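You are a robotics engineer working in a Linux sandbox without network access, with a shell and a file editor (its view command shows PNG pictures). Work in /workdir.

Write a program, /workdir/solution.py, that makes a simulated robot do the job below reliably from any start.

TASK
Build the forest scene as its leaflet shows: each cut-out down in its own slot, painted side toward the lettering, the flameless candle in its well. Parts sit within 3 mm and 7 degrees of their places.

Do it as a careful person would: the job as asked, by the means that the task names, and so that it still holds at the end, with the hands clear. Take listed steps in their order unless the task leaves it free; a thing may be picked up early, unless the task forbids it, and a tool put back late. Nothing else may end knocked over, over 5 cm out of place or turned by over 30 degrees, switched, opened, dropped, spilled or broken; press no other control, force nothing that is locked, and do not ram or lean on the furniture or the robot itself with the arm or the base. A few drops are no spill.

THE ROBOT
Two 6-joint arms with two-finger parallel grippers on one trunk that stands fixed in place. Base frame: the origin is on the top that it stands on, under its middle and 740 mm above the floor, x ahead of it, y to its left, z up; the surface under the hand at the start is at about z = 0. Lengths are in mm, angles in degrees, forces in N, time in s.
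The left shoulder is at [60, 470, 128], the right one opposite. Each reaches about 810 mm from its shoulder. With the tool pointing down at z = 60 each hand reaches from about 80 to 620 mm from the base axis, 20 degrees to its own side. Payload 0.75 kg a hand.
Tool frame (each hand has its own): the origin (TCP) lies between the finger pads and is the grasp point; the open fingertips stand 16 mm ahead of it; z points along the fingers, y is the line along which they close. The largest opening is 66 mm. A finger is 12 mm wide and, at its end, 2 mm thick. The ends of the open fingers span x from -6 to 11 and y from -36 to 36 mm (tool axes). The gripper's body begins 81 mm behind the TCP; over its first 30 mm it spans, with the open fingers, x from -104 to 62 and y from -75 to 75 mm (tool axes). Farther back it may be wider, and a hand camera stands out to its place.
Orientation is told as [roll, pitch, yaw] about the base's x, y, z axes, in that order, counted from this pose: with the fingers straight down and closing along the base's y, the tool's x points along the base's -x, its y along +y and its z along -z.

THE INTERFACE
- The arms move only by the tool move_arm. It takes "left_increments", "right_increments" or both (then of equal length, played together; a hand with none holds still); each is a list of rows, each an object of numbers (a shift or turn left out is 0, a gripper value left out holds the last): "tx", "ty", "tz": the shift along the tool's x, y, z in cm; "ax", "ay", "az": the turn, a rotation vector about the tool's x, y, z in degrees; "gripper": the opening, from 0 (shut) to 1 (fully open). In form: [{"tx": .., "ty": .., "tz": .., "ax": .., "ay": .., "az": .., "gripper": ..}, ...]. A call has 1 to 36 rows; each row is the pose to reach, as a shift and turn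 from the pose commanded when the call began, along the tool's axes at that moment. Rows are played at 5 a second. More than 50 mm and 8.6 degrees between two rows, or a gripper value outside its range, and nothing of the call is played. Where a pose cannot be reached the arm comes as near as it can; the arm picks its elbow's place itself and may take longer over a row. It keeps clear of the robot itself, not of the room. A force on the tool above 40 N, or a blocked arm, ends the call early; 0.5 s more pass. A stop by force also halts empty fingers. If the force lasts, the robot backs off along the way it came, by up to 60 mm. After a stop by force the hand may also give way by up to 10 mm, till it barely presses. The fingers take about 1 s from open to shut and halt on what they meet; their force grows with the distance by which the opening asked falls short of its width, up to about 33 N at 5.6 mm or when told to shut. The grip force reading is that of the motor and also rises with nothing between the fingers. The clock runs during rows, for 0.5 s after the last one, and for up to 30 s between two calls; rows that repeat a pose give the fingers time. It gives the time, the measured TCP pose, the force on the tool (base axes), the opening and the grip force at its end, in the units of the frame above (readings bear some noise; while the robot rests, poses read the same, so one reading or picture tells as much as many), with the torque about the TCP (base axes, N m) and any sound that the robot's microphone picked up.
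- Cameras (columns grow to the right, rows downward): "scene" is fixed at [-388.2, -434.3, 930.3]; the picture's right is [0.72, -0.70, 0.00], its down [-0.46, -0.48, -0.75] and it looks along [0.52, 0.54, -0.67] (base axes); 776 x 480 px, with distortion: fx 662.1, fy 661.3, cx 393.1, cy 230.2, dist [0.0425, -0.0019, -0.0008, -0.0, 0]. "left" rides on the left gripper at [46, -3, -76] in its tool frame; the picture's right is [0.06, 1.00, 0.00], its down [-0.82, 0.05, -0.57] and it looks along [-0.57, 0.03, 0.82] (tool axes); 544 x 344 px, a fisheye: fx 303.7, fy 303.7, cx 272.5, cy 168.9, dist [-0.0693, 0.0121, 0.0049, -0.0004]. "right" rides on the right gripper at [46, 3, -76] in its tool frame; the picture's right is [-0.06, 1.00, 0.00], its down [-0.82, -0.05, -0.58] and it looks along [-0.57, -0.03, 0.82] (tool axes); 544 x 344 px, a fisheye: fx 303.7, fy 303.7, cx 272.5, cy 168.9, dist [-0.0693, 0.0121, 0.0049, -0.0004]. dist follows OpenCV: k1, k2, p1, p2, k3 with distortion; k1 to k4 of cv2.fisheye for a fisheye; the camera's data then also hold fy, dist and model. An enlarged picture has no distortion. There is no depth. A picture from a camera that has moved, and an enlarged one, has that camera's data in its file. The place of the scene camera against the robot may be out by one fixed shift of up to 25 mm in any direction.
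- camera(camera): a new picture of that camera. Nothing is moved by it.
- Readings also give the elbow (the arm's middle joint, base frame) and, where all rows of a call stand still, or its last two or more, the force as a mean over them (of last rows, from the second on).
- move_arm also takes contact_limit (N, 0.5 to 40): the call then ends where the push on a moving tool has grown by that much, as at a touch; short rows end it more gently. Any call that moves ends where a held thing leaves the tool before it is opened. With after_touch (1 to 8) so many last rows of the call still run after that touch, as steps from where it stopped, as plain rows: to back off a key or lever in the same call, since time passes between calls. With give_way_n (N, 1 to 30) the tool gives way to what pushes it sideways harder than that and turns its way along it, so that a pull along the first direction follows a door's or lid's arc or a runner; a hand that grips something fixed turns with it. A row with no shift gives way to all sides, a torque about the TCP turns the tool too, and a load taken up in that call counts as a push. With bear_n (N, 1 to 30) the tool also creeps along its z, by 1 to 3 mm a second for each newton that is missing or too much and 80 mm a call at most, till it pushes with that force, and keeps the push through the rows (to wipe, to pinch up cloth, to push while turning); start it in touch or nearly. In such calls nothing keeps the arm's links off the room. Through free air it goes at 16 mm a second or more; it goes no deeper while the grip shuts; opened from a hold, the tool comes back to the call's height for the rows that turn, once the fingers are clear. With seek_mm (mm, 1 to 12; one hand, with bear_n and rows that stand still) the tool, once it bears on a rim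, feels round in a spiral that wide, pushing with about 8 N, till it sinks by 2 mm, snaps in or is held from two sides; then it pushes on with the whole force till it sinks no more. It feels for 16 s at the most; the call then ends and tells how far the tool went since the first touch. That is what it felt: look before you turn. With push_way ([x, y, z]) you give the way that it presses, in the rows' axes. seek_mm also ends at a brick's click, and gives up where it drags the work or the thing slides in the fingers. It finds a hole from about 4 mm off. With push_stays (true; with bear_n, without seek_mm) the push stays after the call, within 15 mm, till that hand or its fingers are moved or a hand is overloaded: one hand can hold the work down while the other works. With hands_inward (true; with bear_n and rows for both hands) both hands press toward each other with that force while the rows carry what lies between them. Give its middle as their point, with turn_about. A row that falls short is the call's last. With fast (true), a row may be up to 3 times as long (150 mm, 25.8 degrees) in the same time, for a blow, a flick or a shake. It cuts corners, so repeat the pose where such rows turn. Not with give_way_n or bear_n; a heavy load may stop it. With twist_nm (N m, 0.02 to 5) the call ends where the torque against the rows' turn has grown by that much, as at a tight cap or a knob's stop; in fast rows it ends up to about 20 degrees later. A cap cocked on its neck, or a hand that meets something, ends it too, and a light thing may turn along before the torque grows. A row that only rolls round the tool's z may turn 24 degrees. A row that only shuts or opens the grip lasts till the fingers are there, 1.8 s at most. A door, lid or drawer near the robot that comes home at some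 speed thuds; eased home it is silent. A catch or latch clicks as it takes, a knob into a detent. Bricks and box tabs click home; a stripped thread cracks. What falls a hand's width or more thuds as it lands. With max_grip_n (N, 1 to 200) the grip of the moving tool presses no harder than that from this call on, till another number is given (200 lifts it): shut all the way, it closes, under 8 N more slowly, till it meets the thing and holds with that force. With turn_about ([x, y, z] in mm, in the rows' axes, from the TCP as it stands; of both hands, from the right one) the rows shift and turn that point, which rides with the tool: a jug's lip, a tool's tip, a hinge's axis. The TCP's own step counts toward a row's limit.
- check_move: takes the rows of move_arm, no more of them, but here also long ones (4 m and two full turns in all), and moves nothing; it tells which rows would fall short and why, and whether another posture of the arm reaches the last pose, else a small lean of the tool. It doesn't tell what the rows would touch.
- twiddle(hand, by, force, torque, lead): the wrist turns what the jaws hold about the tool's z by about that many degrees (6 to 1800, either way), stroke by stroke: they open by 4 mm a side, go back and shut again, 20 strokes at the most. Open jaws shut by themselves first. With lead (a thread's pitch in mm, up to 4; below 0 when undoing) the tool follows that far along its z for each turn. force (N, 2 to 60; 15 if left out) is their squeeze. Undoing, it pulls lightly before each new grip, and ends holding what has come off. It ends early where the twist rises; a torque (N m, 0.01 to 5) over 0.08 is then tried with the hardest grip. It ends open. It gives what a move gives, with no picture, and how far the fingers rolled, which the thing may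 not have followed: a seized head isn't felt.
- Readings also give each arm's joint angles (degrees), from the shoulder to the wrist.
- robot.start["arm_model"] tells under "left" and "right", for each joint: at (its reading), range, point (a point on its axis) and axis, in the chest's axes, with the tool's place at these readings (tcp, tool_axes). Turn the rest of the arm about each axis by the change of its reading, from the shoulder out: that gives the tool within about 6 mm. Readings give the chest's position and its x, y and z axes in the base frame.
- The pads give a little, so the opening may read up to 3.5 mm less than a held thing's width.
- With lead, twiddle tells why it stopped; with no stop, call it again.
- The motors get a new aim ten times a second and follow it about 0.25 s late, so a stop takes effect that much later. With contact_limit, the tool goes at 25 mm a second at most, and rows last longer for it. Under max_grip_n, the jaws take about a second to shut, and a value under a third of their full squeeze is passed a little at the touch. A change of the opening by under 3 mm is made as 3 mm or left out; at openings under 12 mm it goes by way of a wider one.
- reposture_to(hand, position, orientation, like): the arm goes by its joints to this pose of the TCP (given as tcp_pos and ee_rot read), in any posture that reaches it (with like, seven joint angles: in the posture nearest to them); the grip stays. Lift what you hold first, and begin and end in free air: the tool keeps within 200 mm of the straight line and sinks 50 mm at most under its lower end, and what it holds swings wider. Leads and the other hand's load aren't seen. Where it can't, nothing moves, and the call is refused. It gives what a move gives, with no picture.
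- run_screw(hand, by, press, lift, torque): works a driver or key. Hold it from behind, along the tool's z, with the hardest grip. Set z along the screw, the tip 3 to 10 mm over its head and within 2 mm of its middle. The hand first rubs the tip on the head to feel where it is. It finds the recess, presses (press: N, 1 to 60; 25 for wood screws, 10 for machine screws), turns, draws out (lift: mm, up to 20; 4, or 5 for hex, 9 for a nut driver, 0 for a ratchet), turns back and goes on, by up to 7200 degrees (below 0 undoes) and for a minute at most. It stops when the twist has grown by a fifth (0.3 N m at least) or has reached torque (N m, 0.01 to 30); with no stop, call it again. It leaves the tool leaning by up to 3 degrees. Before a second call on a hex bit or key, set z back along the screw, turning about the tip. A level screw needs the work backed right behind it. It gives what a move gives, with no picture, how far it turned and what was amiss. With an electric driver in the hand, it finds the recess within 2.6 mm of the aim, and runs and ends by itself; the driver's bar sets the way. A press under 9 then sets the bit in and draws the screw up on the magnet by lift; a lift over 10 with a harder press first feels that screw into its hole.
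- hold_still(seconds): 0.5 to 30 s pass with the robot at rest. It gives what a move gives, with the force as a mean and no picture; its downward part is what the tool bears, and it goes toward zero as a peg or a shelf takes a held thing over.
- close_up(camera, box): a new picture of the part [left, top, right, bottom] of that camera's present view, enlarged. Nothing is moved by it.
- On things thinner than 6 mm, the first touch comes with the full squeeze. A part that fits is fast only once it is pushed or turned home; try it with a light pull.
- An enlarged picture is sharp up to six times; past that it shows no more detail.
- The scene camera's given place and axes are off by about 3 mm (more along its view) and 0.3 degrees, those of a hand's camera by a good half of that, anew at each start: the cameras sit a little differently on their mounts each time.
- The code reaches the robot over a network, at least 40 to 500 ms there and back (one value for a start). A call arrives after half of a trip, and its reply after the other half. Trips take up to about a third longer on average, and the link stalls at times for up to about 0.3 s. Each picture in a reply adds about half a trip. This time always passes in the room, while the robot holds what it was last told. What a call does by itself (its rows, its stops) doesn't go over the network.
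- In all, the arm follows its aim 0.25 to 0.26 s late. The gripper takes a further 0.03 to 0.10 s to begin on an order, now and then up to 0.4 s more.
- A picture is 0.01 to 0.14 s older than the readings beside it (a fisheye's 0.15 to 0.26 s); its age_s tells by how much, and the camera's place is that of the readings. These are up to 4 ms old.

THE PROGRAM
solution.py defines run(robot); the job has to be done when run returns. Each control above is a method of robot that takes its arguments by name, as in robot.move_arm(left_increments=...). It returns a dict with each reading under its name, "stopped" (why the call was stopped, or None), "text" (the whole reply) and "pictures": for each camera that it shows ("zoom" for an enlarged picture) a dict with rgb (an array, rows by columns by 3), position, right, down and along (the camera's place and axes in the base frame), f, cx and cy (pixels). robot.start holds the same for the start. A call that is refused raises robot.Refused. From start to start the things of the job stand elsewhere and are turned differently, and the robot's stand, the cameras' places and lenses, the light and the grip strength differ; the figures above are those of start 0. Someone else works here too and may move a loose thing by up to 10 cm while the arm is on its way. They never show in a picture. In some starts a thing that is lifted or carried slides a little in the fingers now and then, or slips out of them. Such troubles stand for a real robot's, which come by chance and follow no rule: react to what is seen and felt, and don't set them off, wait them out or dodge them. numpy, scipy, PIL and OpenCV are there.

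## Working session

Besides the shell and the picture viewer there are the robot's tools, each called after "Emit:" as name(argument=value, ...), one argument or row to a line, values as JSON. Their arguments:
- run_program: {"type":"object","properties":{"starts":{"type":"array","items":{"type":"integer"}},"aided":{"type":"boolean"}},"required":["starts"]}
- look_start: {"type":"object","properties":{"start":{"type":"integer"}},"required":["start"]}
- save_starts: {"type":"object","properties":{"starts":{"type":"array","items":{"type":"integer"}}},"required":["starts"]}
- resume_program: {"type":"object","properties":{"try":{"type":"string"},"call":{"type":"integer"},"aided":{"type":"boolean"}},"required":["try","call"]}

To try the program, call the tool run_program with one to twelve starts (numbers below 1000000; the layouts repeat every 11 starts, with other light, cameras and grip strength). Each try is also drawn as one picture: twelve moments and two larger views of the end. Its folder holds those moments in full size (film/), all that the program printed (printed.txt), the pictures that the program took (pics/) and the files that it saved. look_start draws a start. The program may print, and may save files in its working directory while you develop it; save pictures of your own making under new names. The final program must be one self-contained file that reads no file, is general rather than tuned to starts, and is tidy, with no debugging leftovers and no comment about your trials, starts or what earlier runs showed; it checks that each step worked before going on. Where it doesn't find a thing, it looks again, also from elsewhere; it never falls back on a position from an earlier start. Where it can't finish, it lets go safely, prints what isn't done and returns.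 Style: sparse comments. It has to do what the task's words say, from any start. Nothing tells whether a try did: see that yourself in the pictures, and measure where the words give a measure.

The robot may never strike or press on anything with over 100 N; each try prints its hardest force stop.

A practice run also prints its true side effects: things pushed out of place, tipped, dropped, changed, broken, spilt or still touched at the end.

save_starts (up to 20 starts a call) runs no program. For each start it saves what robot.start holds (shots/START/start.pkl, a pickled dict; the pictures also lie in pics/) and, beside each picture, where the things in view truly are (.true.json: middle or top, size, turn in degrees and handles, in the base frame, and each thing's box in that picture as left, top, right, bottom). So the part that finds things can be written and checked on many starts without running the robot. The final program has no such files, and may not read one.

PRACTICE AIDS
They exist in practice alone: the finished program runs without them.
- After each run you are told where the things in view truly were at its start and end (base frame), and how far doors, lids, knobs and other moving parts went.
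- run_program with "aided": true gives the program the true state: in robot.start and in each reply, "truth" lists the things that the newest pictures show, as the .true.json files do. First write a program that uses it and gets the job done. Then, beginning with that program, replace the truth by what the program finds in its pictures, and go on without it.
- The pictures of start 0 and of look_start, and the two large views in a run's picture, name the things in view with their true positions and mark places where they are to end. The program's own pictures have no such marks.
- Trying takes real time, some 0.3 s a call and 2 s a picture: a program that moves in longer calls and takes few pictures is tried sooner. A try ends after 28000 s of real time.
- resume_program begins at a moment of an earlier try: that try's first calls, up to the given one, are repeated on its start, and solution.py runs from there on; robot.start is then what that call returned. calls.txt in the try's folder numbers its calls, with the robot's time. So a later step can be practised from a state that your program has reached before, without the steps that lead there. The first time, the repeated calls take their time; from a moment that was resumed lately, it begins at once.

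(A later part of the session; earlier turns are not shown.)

Emit:
run_program(
  starts=[200,201,202,203,204,205,206,207,208,209,210],
)

```text
start 200: the program ran to its end; ended at 526 s after 300 calls; force stops 0; side effects: none; picture: runs/033_start200/film.png
truly, at the start (base frame, mm): slotted scene base middle [169.0, 214.0, 15.0], turned -179.0 degrees; mountain cut-out middle [375.0, 400.0, 77.0], turned -90.0 degrees; forest cut-out middle [375.0, 0.0, 58.0], turned -90.0 degrees; fir cut-out middle [290.0, 30.0, 59.0], turned -90.0 degrees; cabin cut-out middle [290.0, 415.0, 45.0], turned -90.0 degrees; moose cut-out middle [205.0, -23.0, 41.0], turned -90.0 degrees; bear cut-out middle [205.0, 372.0, 30.0], turned -90.0 degrees; flameless candle middle [356.0, 262.0, 23.0], turned 31.0 degrees; forest scene leaflet middle [544.0, 295.0, 133.0], turned -93.0 degrees; frayed buff middle [255.0, -280.0, 9.0], turned -70.0 degrees; brushroll leaflet middle [544.0, -300.0, 133.0], turned -90.0 degrees
truly, at the end (base frame, mm): slotted scene base middle [169.0, 214.0, 15.0], turned -179.0 degrees; mountain cut-out middle [170.0, 160.0, 89.0], turned -179.0 degrees; forest cut-out middle [201.0, 197.0, 70.0], turned -179.0 degrees; fir cut-out middle [231.0, 233.0, 71.0], turned -179.0 degrees; cabin cut-out middle [116.0, 231.0, 57.0], turned -179.0 degrees; moose cut-out middle [201.0, 269.0, 53.0], turned -179.0 degrees; bear cut-out middle [126.0, 267.0, 42.0], turned -179.0 degrees; flameless candle middle [112.0, 194.0, 41.0], turned 49.0 degrees; brass thumb nut middle [250.0, -439.0, 124.0], turned -136.0 degrees; clamping flange middle [250.0, -439.0, 109.0], turned -91.0 degrees; tan bristle ring middle [250.0,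 -439.0, 94.0], turned -91.0 degrees; buff middle [250.0, -439.0, 76.0], turned -91.0 degrees; black bristle ring middle [250.0, -439.0, 58.0], turned -91.0 degrees; black bristle ring middle [250.0, -439.0, 40.0], turned -91.0 degrees; frayed buff middle [255.0, -280.0, 9.0], turned -70.0 degrees; brushroll stand middle [250.0, -439.0, 65.0], turned -91.0 degrees
The forest scene is built.

start 201: the program ran to its end; ended at 543 s after 289 calls; force stops 0; side effects: none; picture: runs/033_start201/film.png
truly, at the start (base frame, mm): slotted scene base middle [130.0, 184.0, 15.0], turned 105.0 degrees; mountain cut-out middle [375.0, 400.0, 77.0], turned -90.0 degrees; forest cut-out middle [375.0, 0.0, 58.0], turned -90.0 degrees; fir cut-out middle [290.0, 30.0, 59.0], turned -90.0 degrees; cabin cut-out middle [290.0, 415.0, 45.0], turned -90.0 degrees; moose cut-out middle [205.0, -22.0, 41.0], turned -90.0 degrees; bear cut-out middle [205.0, 372.0, 30.0], turned -90.0 degrees; flameless candle middle [329.0, 216.0, 23.0], turned 168.0 degrees; brass thumb nut middle [250.0, -440.0, 124.0], turned -61.0 degrees; clamping flange middle [250.0, -440.0, 109.0], turned -90.0 degrees; tan bristle ring middle [250.0, -440.0, 94.0], turned -90.0 degrees; buff middle [250.0, -440.0, 76.0], turned -90.0 degrees; black bristle ring middle [250.0, -440.0, 58.0], turned -90.0 degrees; black bristle ring middle [250.0, -440.0, 40.0], turned -90.0 degrees; brushroll stand middle [250.0, -440.0, 65.0], turned -90.0 degrees; brushroll leaflet middle [544.0, -300.0, 133.0], turned -90.0 degrees
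truly, at the end (base frame, mm): slotted scene base middle [130.0, 184.0, 15.0], turned 105.0 degrees; mountain cut-out middle [77.0, 170.0, 89.0], turned 105.0 degrees; forest cut-out middle [121.0, 148.0, 70.0], turned 105.0 degrees; fir cut-out middle [163.0, 129.0, 71.0], turned 105.0 degrees; cabin cut-out middle [134.0, 239.0, 57.0], turned 105.0 degrees; moose cut-out middle [190.0, 166.0, 53.0], turned 105.0 degrees; bear cut-out middle [171.0, 239.0, 42.0], turned 105.0 degrees; flameless candle middle [98.0, 235.0, 41.0], turned 109.0 degrees; brass thumb nut middle [250.0, -440.0, 124.0], turned -61.0 degrees; clamping flange middle [250.0, -440.0, 109.0], turned -90.0 degrees; tan bristle ring middle [250.0, -440.0, 94.0], turned -90.0 degrees; buff middle [250.0, -440.0, 76.0], turned -90.0 degrees; forest scene leaflet middle [509.0, 283.0, 133.0], turned -87.0 degrees; black bristle ring middle [250.0, -440.0, 58.0], turned -90.0 degrees; black bristle ring middle [250.0, -440.0, 40.0], turned -90.0 degrees; frayed buff middle [255.0, -280.0, 9.0], turned -70.0 degrees
The forest scene is built.

start 202: the program ran to its end; ended at 532 s after 292 calls; force stops 0; side effects: none; picture: runs/033_start202/film.png
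truly, at the start (base frame, mm): slotted scene base middle [177.0, 212.0, 15.0], turned -38.0 degrees; mountain cut-out middle [375.0, 400.0, 77.0], turned -90.0 degrees; forest cut-out middle [375.0, 0.0, 58.0], turned -90.0 degrees; fir cut-out middle [290.0, 30.0, 59.0], turned -90.0 degrees; cabin cut-out middle [290.0, 415.0, 45.0], turned -90.0 degrees; moose cut-out middle [205.0, -22.0, 41.0], turned -90.0 degrees; bear cut-out middle [205.0, 372.0, 30.0], turned -90.0 degrees; flameless candle middle [347.0, 166.0, 23.0], turned -108.0 degrees; brass thumb nut middle [250.0, -440.0, 124.0], turned -156.0 degrees; clamping flange middle [251.0, -440.0, 109.0], turned -91.0 degrees; tan bristle ring middle [251.0, -440.0, 94.0], turned -91.0 degrees; buff middle [251.0, -439.0, 76.0], turned -90.0 degrees; black bristle ring middle [250.0, -440.0, 58.0], turned -90.0 degrees; black bristle ring middle [250.0, -440.0, 40.0], turned -90.0 degrees; brushroll stand middle [250.0, -440.0, 65.0], turned -90.0 degrees; brushroll leaflet middle [544.0, -300.0, 133.0], turned -90.0 degrees
truly, at the end (base frame, mm): slotted scene base middle [181.0, 208.0, 15.0], turned -37.0 degrees; mountain cut-out middle [214.0, 250.0, 89.0], turned -37.0 degrees; forest cut-out middle [167.0, 241.0, 70.0], turned -37.0 degrees; fir cut-out middle [121.0, 231.0, 71.0], turned -37.0 degrees; cabin cut-out middle [211.0, 162.0, 57.0], turned -37.0 degrees; moose cut-out middle [122.0, 184.0, 53.0], turned -37.0 degrees; bear cut-out middle [183.0, 138.0, 42.0], turned -37.0 degrees; flameless candle middle [238.0, 186.0, 41.0], turned 47.0 degrees; brass thumb nut middle [250.0, -440.0, 124.0], turned -156.0 degrees; clamping flange middle [251.0, -440.0, 109.0], turned -91.0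 degrees; tan bristle ring middle [251.0, -440.0, 94.0], turned -91.0 degrees; buff middle [251.0, -439.0, 76.0], turned -90.0 degrees; black bristle ring middle [250.0, -440.0, 40.0], turned -90.0 degrees; frayed buff middle [255.0, -280.0, 9.0], turned -70.0 degrees; brushroll stand middle [250.0, -440.0, 65.0], turned -90.0 degrees; brushroll leaflet middle [544.0, -300.0, 133.0], turned -90.0 degrees
The forest scene is built.

start 203: the program ran to its end; ended at 534 s after 301 calls; force stops 0; side effects: none; picture: runs/033_start203/film.png
truly, at the start (base frame, mm): slotted scene base middle [98.0, 176.0, 15.0], turned -50.0 degrees; mountain cut-out middle [375.0, 400.0, 77.0], turned -90.0 degrees; forest cut-out middle [375.0, 0.0, 58.0], turned -90.0 degrees; fir cut-out middle [290.0, 30.0, 59.0], turned -90.0 degrees; cabin cut-out middle [290.0, 415.0, 45.0], turned -90.0 degrees; moose cut-out middle [205.0, -22.0, 41.0], turned -90.0 degrees; bear cut-out middle [205.0, 372.0, 30.0], turned -90.0 degrees; flameless candle middle [336.0, 173.0, 23.0], turned -159.0 degrees; brass thumb nut middle [250.0, -440.0, 124.0], turned -62.0 degrees; clamping flange middle [250.0, -440.0, 109.0], turned -90.0 degrees; tan bristle ring middle [250.0, -440.0, 94.0], turned -90.0 degrees; buff middle [250.0, -440.0, 76.0], turned -90.0 degrees; black bristle ring middle [250.0, -440.0, 58.0], turned -89.0 degrees; black bristle ring middle [250.0, -440.0, 40.0], turned -89.0 degrees; brushroll stand middle [250.0, -440.0, 65.0], turned -90.0 degrees; brushroll leaflet middle [544.0, -300.0, 133.0], turned -90.0 degrees
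truly, at the end (base frame, mm): slotted scene base middle [98.0, 176.0, 15.0], turned -50.0 degrees; mountain cut-out middle [140.0, 210.0, 89.0], turned -50.0 degrees; forest cut-out middle [91.0, 211.0, 70.0], turned -50.0 degrees; fir cut-out middle [44.0, 212.0, 71.0], turned -50.0 degrees; cabin cut-out middle [118.0, 125.0, 57.0], turned -49.0 degrees; moose cut-out middle [36.0, 166.0, 53.0], turned -49.0 degrees; bear cut-out middle [85.0, 108.0, 42.0], turned -49.0 degrees; flameless candle middle [149.0, 143.0, 41.0], turned -19.0 degrees; brass thumb nut middle [250.0, -440.0, 124.0], turned -62.0 degrees; clamping flange middle [250.0, -440.0, 109.0], turned -90.0 degrees; tan bristle ring middle [250.0, -440.0, 94.0], turned -90.0 degrees; buff middle [250.0, -440.0, 76.0], turned -90.0 degrees; black bristle ring middle [250.0, -440.0, 58.0], turned -89.0 degrees; black bristle ring middle [250.0, -440.0, 40.0], turned -89.0 degrees; frayed buff middle [255.0, -280.0, 9.0], turned -70.0 degrees; brushroll stand middle [250.0, -440.0, 65.0], turned -90.0 degrees
The forest scene is built.

start 204: the program ran to its end; ended at 628 s after 295 calls; force stops 0; side effects: none; picture: runs/033_start204/film.png
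truly, at the start (base frame, mm): slotted scene base middle [136.0, 209.0, 15.0], turned -50.0 degrees; mountain cut-out middle [375.0, 400.0, 77.0], turned -90.0 degrees; forest cut-out middle [375.0, 0.0, 58.0], turned -90.0 degrees; fir cut-out middle [290.0, 30.0, 59.0], turned -90.0 degrees; cabin cut-out middle [290.0, 415.0, 45.0], turned -90.0 degrees; moose cut-out middle [205.0, -22.0, 41.0], turned -90.0 degrees; bear cut-out middle [205.0, 372.0, 30.0], turned -90.0 degrees; flameless candle middle [139.0, -16.0, 23.0], turned 10.0 degrees; brass thumb nut middle [250.0, -440.0, 124.0], turned -145.0 degrees; clamping flange middle [251.0, -440.0, 109.0], turned -90.0 degrees; tan bristle ring middle [251.0, -439.0, 94.0], turned -91.0 degrees; buff middle [250.0, -439.0, 76.0], turned -90.0 degrees; black bristle ring middle [250.0, -440.0, 58.0], turned -90.0 degrees; black bristle ring middle [250.0, -440.0, 40.0], turned -90.0 degrees; brushroll stand middle [250.0, -440.0, 65.0], turned -90.0 degrees; brushroll leaflet middle [544.0, -300.0, 133.0], turned -90.0 degrees
truly, at the end (base frame, mm): slotted scene base middle [137.0, 207.0, 15.0], turned -50.0 degrees; mountain cut-out middle [179.0, 241.0, 89.0], turned -50.0 degrees; forest cut-out middle [131.0, 242.0, 70.0], turned -50.0 degrees; fir cut-out middle [83.0, 243.0, 71.0], turned -50.0 degrees; cabin cut-out middle [156.0, 155.0, 57.0], turned -50.0 degrees; moose cut-out middle [75.0, 197.0, 53.0], turned -50.0 degrees; bear cut-out middle [123.0, 139.0, 42.0], turned -50.0 degrees; flameless candle middle [188.0, 173.0, 41.0], turned 124.0 degrees; brass thumb nut middle [250.0, -440.0, 124.0], turned -145.0 degrees; clamping flange middle [251.0, -440.0, 109.0], turned -90.0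 degrees; tan bristle ring middle [251.0, -439.0, 94.0], turned -91.0 degrees; buff middle [250.0, -439.0, 76.0], turned -90.0 degrees; black bristle ring middle [250.0, -440.0, 58.0], turned -90.0 degrees; black bristle ring middle [250.0, -440.0, 40.0], turned -90.0 degrees; frayed buff middle [255.0, -280.0, 9.0], turned -70.0 degrees; brushroll stand middle [250.0, -440.0, 65.0], turned -90.0 degrees
The forest scene is built.

start 205: the program ran to its end; ended at 521 s after 286 calls; force stops 0; side effects: none; picture: runs/033_start205/film.png
truly, at the start (base frame, mm): slotted scene base middle [204.0, 203.0, 15.0], turned -53.0 degrees; mountain cut-out middle [375.0, 400.0, 77.0], turned -90.0 degrees; forest cut-out middle [375.0, 0.0, 58.0], turned -90.0 degrees; fir cut-out middle [290.0, 30.0, 59.0], turned -90.0 degrees; cabin cut-out middle [290.0, 415.0, 45.0], turned -90.0 degrees; moose cut-out middle [205.0, -22.0, 41.0], turned -90.0 degrees; bear cut-out middle [205.0, 372.0, 30.0], turned -90.0 degrees; flameless candle middle [369.0, 129.0, 23.0], turned 76.0 degrees; brass thumb nut middle [250.0, -441.0, 124.0], turned -64.0 degrees; clamping flange middle [250.0, -440.0, 109.0], turned -89.0 degrees; tan bristle ring middle [250.0, -440.0, 94.0], turned -89.0 degrees; buff middle [250.0, -440.0, 76.0], turned -89.0 degrees; black bristle ring middle [250.0, -441.0, 58.0], turned -89.0 degrees; black bristle ring middle [250.0, -441.0, 40.0], turned -89.0 degrees; brushroll stand middle [250.0, -441.0, 65.0], turned -90.0 degrees; brushroll leaflet middle [544.0, -300.0, 133.0], turned -90.0 degrees
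truly, at the end (base frame, mm): slotted scene base middle [204.0, 203.0, 15.0], turned -53.0 degrees; mountain cut-out middle [247.0, 235.0, 89.0], turned -53.0 degrees; forest cut-out middle [199.0, 239.0, 70.0], turned -53.0 degrees; fir cut-out middle [152.0, 242.0, 71.0], turned -53.0 degrees; cabin cut-out middle [222.0, 150.0, 57.0], turned -53.0 degrees; moose cut-out middle [142.0, 195.0, 53.0], turned -53.0 degrees; bear cut-out middle [187.0, 136.0, 42.0], turned -52.0 degrees; flameless candle middle [254.0, 167.0, 41.0], turned 38.0 degrees; brass thumb nut middle [250.0, -441.0, 124.0], turned -64.0 degrees; clamping flange middle [250.0, -440.0, 109.0], turned -89.0 degrees; tan bristle ring middle [250.0, -440.0, 94.0], turned -89.0 degrees; buff middle [250.0, -440.0, 76.0], turned -89.0 degrees; black bristle ring middle [250.0, -441.0, 58.0], turned -89.0 degrees; black bristle ring middle [250.0, -441.0, 40.0], turned -89.0 degrees; frayed buff middle [255.0, -280.0, 9.0], turned -70.0 degrees; brushroll stand middle [250.0, -441.0, 65.0], turned -90.0 degrees
The forest scene is built.

start 206: the program ran to its end; ended at 516 s after 308 calls; force stops 0; side effects: none; picture: runs/033_start206/film.png
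truly, at the start (base frame, mm): slotted scene base middle [199.0, 203.0, 15.0], turned 150.0 degrees; mountain cut-out middle [375.0, 400.0, 77.0], turned -90.0 degrees; forest cut-out middle [375.0, 0.0, 58.0], turned -90.0 degrees; fir cut-out middle [290.0, 30.0, 59.0], turned -90.0 degrees; cabin cut-out middle [290.0, 415.0, 45.0], turned -90.0 degrees; moose cut-out middle [205.0, -23.0, 41.0], turned -90.0 degrees; bear cut-out middle [205.0, 372.0, 30.0], turned -90.0 degrees; flameless candle middle [147.0, 31.0, 23.0], turned 138.0 degrees; forest scene leaflet middle [551.0, 312.0, 133.0], turned -92.0 degrees; frayed buff middle [255.0, -280.0, 9.0], turned -70.0 degrees; brushroll leaflet middle [544.0, -300.0, 133.0], turned -90.0 degrees
truly, at the end (base frame, mm): slotted scene base middle [199.0, 202.0, 15.0], turned 150.0 degrees; mountain cut-out middle [172.0, 154.0, 89.0], turned 150.0 degrees; forest cut-out middle [218.0, 170.0, 70.0], turned 150.0 degrees; fir cut-out middle [262.0, 187.0, 71.0], turned 151.0 degrees; cabin cut-out middle [162.0, 243.0, 57.0], turned 150.0 degrees; moose cut-out middle [254.0, 232.0, 53.0], turned 150.0 degrees; bear cut-out middle [188.0, 270.0, 42.0], turned 151.0 degrees; flameless candle middle [139.0, 214.0, 41.0], turned 63.0 degrees; brass thumb nut middle [250.0, -439.0, 124.0], turned -143.0 degrees; clamping flange middle [250.0, -439.0, 109.0], turned -91.0 degrees; tan bristle ring middle [250.0, -438.0, 94.0], turned -91.0 degrees; buff middle [250.0, -438.0, 76.0], turned -91.0 degrees; black bristle ring middle [250.0, -439.0, 58.0], turned -90.0 degrees; forest scene leaflet middle [551.0, 312.0, 133.0], turned -92.0 degrees; black bristle ring middle [250.0, -439.0, 40.0], turned -90.0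 degrees; frayed buff middle [255.0, -280.0, 9.0], turned -70.0 degrees
The forest scene is built.

start 207: the program ran to its end; ended at 754 s after 316 calls; force stops 0; side effects: none; picture: runs/033_start207/film.png
truly, at the start (base frame, mm): slotted scene base middle [145.0, 150.0, 15.0], turned 81.0 degrees; mountain cut-out middle [375.0, 350.0, 77.0], turned -90.0 degrees; forest cut-out middle [375.0, -50.0, 58.0], turned -90.0 degrees; fir cut-out middle [290.0, -20.0, 59.0], turned -90.0 degrees; cabin cut-out middle [290.0, 365.0, 45.0], turned -90.0 degrees; moose cut-out middle [205.0, -72.0, 41.0], turned -90.0 degrees; bear cut-out middle [205.0, 322.0, 30.0], turned -90.0 degrees; flameless candle middle [150.0, 326.0, 23.0], turned 110.0 degrees; brass thumb nut middle [250.0, -490.0, 124.0], turned -67.0 degrees; clamping flange middle [250.0, -490.0, 109.0], turned -89.0 degrees; tan bristle ring middle [250.0, -490.0, 94.0], turned -89.0 degrees; buff middle [250.0, -490.0, 76.0], turned -90.0 degrees; black bristle ring middle [250.0, -490.0, 58.0], turned -90.0 degrees; black bristle ring middle [250.0, -490.0, 40.0], turned -90.0 degrees; brushroll leaflet middle [544.0, -350.0, 133.0], turned -90.0 degrees; brushroll stand middle [250.0, -490.0, 65.0], turned -90.0 degrees
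truly, at the end (base frame, mm): slotted scene base middle [145.0, 150.0, 15.0], turned 81.0 degrees; mountain cut-out middle [91.0, 158.0, 89.0], turned 81.0 degrees; forest cut-out middle [122.0, 122.0, 70.0], turned 81.0 degrees; fir cut-out middle [152.0, 86.0, 71.0], turned 81.0 degrees; cabin cut-out middle [171.0, 198.0, 57.0], turned 81.0 degrees; moose cut-out middle [192.0, 110.0, 53.0], turned 81.0 degrees; bear cut-out middle [205.0, 183.0, 42.0], turned 80.0 degrees; flameless candle middle [136.0, 210.0, 41.0], turned -123.0 degrees; brass thumb nut middle [250.0, -490.0, 124.0], turned -67.0 degrees; forest scene leaflet middle [525.0, 97.0, 133.0], turned -83.0 degrees; buff middle [250.0, -490.0, 76.0], turned -90.0 degrees; black bristle ring middle [250.0, -490.0, 58.0], turned -90.0 degrees; frayed buff middle [255.0, -330.0, 9.0], turned -70.0 degrees; black bristle ring middle [250.0, -490.0, 40.0], turned -90.0 degrees; brushroll stand middle [250.0, -490.0, 65.0], turned -90.0 degrees; brushroll leaflet middle [544.0, -350.0, 133.0], turned -90.0 degrees
The forest scene is built.

start 208: the program ran to its end; ended at 556 s after 295 calls; force stops 0; side effects: none; picture: runs/033_start208/film.png
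truly, at the start (base frame, mm): slotted scene base middle [160.0, 173.0, 15.0], turned 117.0 degrees; mountain cut-out middle [375.0, 400.0, 77.0], turned -90.0 degrees; forest cut-out middle [375.0, 0.0, 58.0], turned -90.0 degrees; fir cut-out middle [290.0, 30.0, 59.0], turned -90.0 degrees; cabin cut-out middle [290.0, 415.0, 45.0], turned -90.0 degrees; moose cut-out middle [205.0, -22.0, 41.0], turned -90.0 degrees; bear cut-out middle [205.0, 372.0, 30.0], turned -90.0 degrees; flameless candle middle [198.0, -148.0, 23.0], turned -75.0 degrees; brass thumb nut middle [250.0, -440.0, 124.0], turned -63.0 degrees; clamping flange middle [250.0, -440.0, 109.0], turned -90.0 degrees; tan bristle ring middle [250.0, -440.0, 94.0], turned -90.0 degrees; buff middle [250.0, -440.0, 76.0], turned -90.0 degrees; black bristle ring middle [250.0, -440.0, 58.0], turned -90.0 degrees; black bristle ring middle [250.0, -440.0, 40.0], turned -90.0 degrees; brushroll stand middle [250.0, -440.0, 65.0], turned -90.0 degrees; brushroll leaflet middle [544.0, -300.0, 133.0], turned -90.0 degrees
truly, at the end (base frame, mm): slotted scene base middle [160.0, 173.0, 15.0], turned 117.0 degrees; mountain cut-out middle [112.0, 148.0, 89.0], turned 117.0 degrees; forest cut-out middle [159.0, 136.0, 70.0], turned 117.0 degrees; fir cut-out middle [205.0, 127.0, 71.0], turned 117.0 degrees; cabin cut-out middle [152.0, 228.0, 57.0], turned 117.0 degrees; moose cut-out middle [223.0, 169.0, 53.0], turned 117.0 degrees; bear cut-out middle [188.0, 236.0, 42.0], turned 117.0 degrees; flameless candle middle [117.0, 216.0, 41.0], turned 177.0 degrees; brass thumb nut middle [250.0, -440.0, 124.0], turned -63.0 degrees; clamping flange middle [250.0, -440.0, 109.0], turned -90.0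 degrees; tan bristle ring middle [250.0, -440.0, 94.0], turned -90.0 degrees; buff middle [250.0, -440.0, 76.0], turned -90.0 degrees; black bristle ring middle [250.0, -440.0, 58.0], turned -90.0 degrees; forest scene leaflet middle [556.0, 180.0, 133.0], turned -91.0 degrees; black bristle ring middle [250.0, -440.0, 40.0], turned -90.0 degrees; frayed buff middle [255.0, -280.0, 9.0], turned -70.0 degrees
The forest scene is built.

start 209: the program ran to its end; ended at 668 s after 330 calls; force stops 0; side effects: none; picture: runs/033_start209/film.png
truly, at the start (base frame, mm): slotted scene base middle [186.0, 163.0, 15.0], turned -34.0 degrees; mountain cut-out middle [375.0, 350.0, 77.0], turned -90.0 degrees; forest cut-out middle [375.0, -50.0, 58.0], turned -90.0 degrees; fir cut-out middle [290.0, -20.0, 59.0], turned -90.0 degrees; cabin cut-out middle [290.0, 365.0, 45.0], turned -90.0 degrees; moose cut-out middle [205.0, -72.0, 41.0], turned -90.0 degrees; bear cut-out middle [205.0, 322.0, 30.0], turned -90.0 degrees; flameless candle middle [399.0, 178.0, 23.0], turned -154.0 degrees; brass thumb nut middle [250.0, -490.0, 124.0], turned -59.0 degrees; clamping flange middle [250.0, -490.0, 109.0], turned -90.0 degrees; tan bristle ring middle [250.0, -490.0, 94.0], turned -90.0 degrees; buff middle [250.0, -490.0, 76.0], turned -90.0 degrees; black bristle ring middle [250.0, -490.0, 58.0], turned -90.0 degrees; black bristle ring middle [250.0, -490.0, 40.0], turned -90.0 degrees; brushroll leaflet middle [544.0, -350.0, 133.0], turned -90.0 degrees; brushroll stand middle [250.0, -490.0, 65.0], turned -90.0 degrees
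truly, at the end (base frame, mm): slotted scene base middle [187.0, 161.0, 15.0], turned -33.0 degrees; mountain cut-out middle [217.0, 206.0, 89.0], turned -33.0 degrees; forest cut-out middle [171.0, 194.0, 70.0], turned -33.0 degrees; fir cut-out middle [125.0, 181.0, 71.0], turned -33.0 degrees; cabin cut-out middle [220.0, 118.0, 57.0], turned -33.0 degrees; moose cut-out middle [130.0, 134.0, 53.0], turned -33.0 degrees; bear cut-out middle [193.0, 92.0, 42.0], turned -33.0 degrees; flameless candle middle [246.0, 145.0, 41.0], turned -39.0 degrees; clamping flange middle [250.0, -490.0, 109.0], turned -90.0 degrees; tan bristle ring middle [250.0, -490.0, 94.0], turned -90.0 degrees; buff middle [250.0, -490.0, 76.0], turned -90.0 degrees; black bristle ring middle [250.0, -490.0, 58.0], turned -90.0 degrees; frayed buff middle [255.0, -330.0, 9.0], turned -70.0 degrees; black bristle ring middle [250.0, -490.0, 40.0], turned -90.0 degrees; brushroll stand middle [250.0, -490.0, 65.0], turned -90.0 degrees; brushroll leaflet middle [544.0, -350.0, 133.0], turned -90.0 degrees
Trouble: the fir does not find its seat
The forest scene is built.

start 210: the program ran to its end; ended at 495 s after 327 calls; force stops 0; side effects: none; picture: runs/033_start210/film.png
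truly, at the start (base frame, mm): slotted scene base middle [115.0, 198.0, 15.0], turned 147.0 degrees; mountain cut-out middle [375.0, 400.0, 77.0], turned -90.0 degrees; forest cut-out middle [375.0, 0.0, 58.0], turned -90.0 degrees; fir cut-out middle [290.0, 30.0, 59.0], turned -90.0 degrees; cabin cut-out middle [290.0, 415.0, 45.0], turned -90.0 degrees; moose cut-out middle [205.0, -22.0, 41.0], turned -90.0 degrees; bear cut-out middle [205.0, 372.0, 30.0], turned -90.0 degrees; flameless candle middle [287.0, 220.0, 23.0], turned 167.0 degrees; brass thumb nut middle [251.0, -439.0, 124.0], turned -160.0 degrees; clamping flange middle [251.0, -439.0, 109.0], turned -92.0 degrees; tan bristle ring middle [251.0, -439.0, 94.0], turned -92.0 degrees; buff middle [251.0, -439.0, 76.0], turned -92.0 degrees; black bristle ring middle [251.0, -439.0, 58.0], turned -91.0 degrees; black bristle ring middle [251.0, -439.0, 40.0], turned -91.0 degrees; brushroll stand middle [251.0, -439.0, 65.0], turned -91.0 degrees; brushroll leaflet middle [544.0, -300.0, 133.0], turned -90.0 degrees
truly, at the end (base frame, mm): slotted scene base middle [114.0, 198.0, 15.0], turned 147.0 degrees; mountain cut-out middle [86.0, 153.0, 89.0], turned 147.0 degrees; forest cut-out middle [131.0, 166.0, 70.0], turned 147.0 degrees; fir cut-out middle [176.0, 180.0, 71.0], turned 147.0 degrees; cabin cut-out middle [81.0, 241.0, 57.0], turned 147.0 degrees; moose cut-out middle [171.0, 226.0, 53.0], turned 147.0 degrees; bear cut-out middle [107.0, 267.0, 42.0], turned 147.0 degrees; flameless candle middle [56.0, 214.0, 41.0], turned -147.0 degrees; brass thumb nut middle [251.0, -439.0, 124.0], turned -160.0 degrees; clamping flange middle [251.0, -439.0, 109.0], turned -92.0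 degrees; tan bristle ring middle [251.0, -439.0, 94.0], turned -92.0 degrees; buff middle [251.0, -439.0, 76.0], turned -92.0 degrees; black bristle ring middle [251.0, -439.0, 58.0], turned -91.0 degrees; black bristle ring middle [251.0, -439.0, 40.0], turned -91.0 degrees; frayed buff middle [255.0, -280.0, 9.0], turned -70.0 degrees; brushroll stand middle [251.0, -439.0, 65.0], turned -91.0 degrees
The forest scene is built.
```

```bash
cd /workdir; cmp solution.py runs/033_start200/solution.py && echo same; wc -l solution.py; ls runs/033_start209; cat runs/033_start209/printed.txt | head -50
```

```text
same
1476 solution.py
calls.txt
film
film.png
pics
printed.txt
solution.py
Trouble: the fir does not find its seat
The forest scene is built.
```

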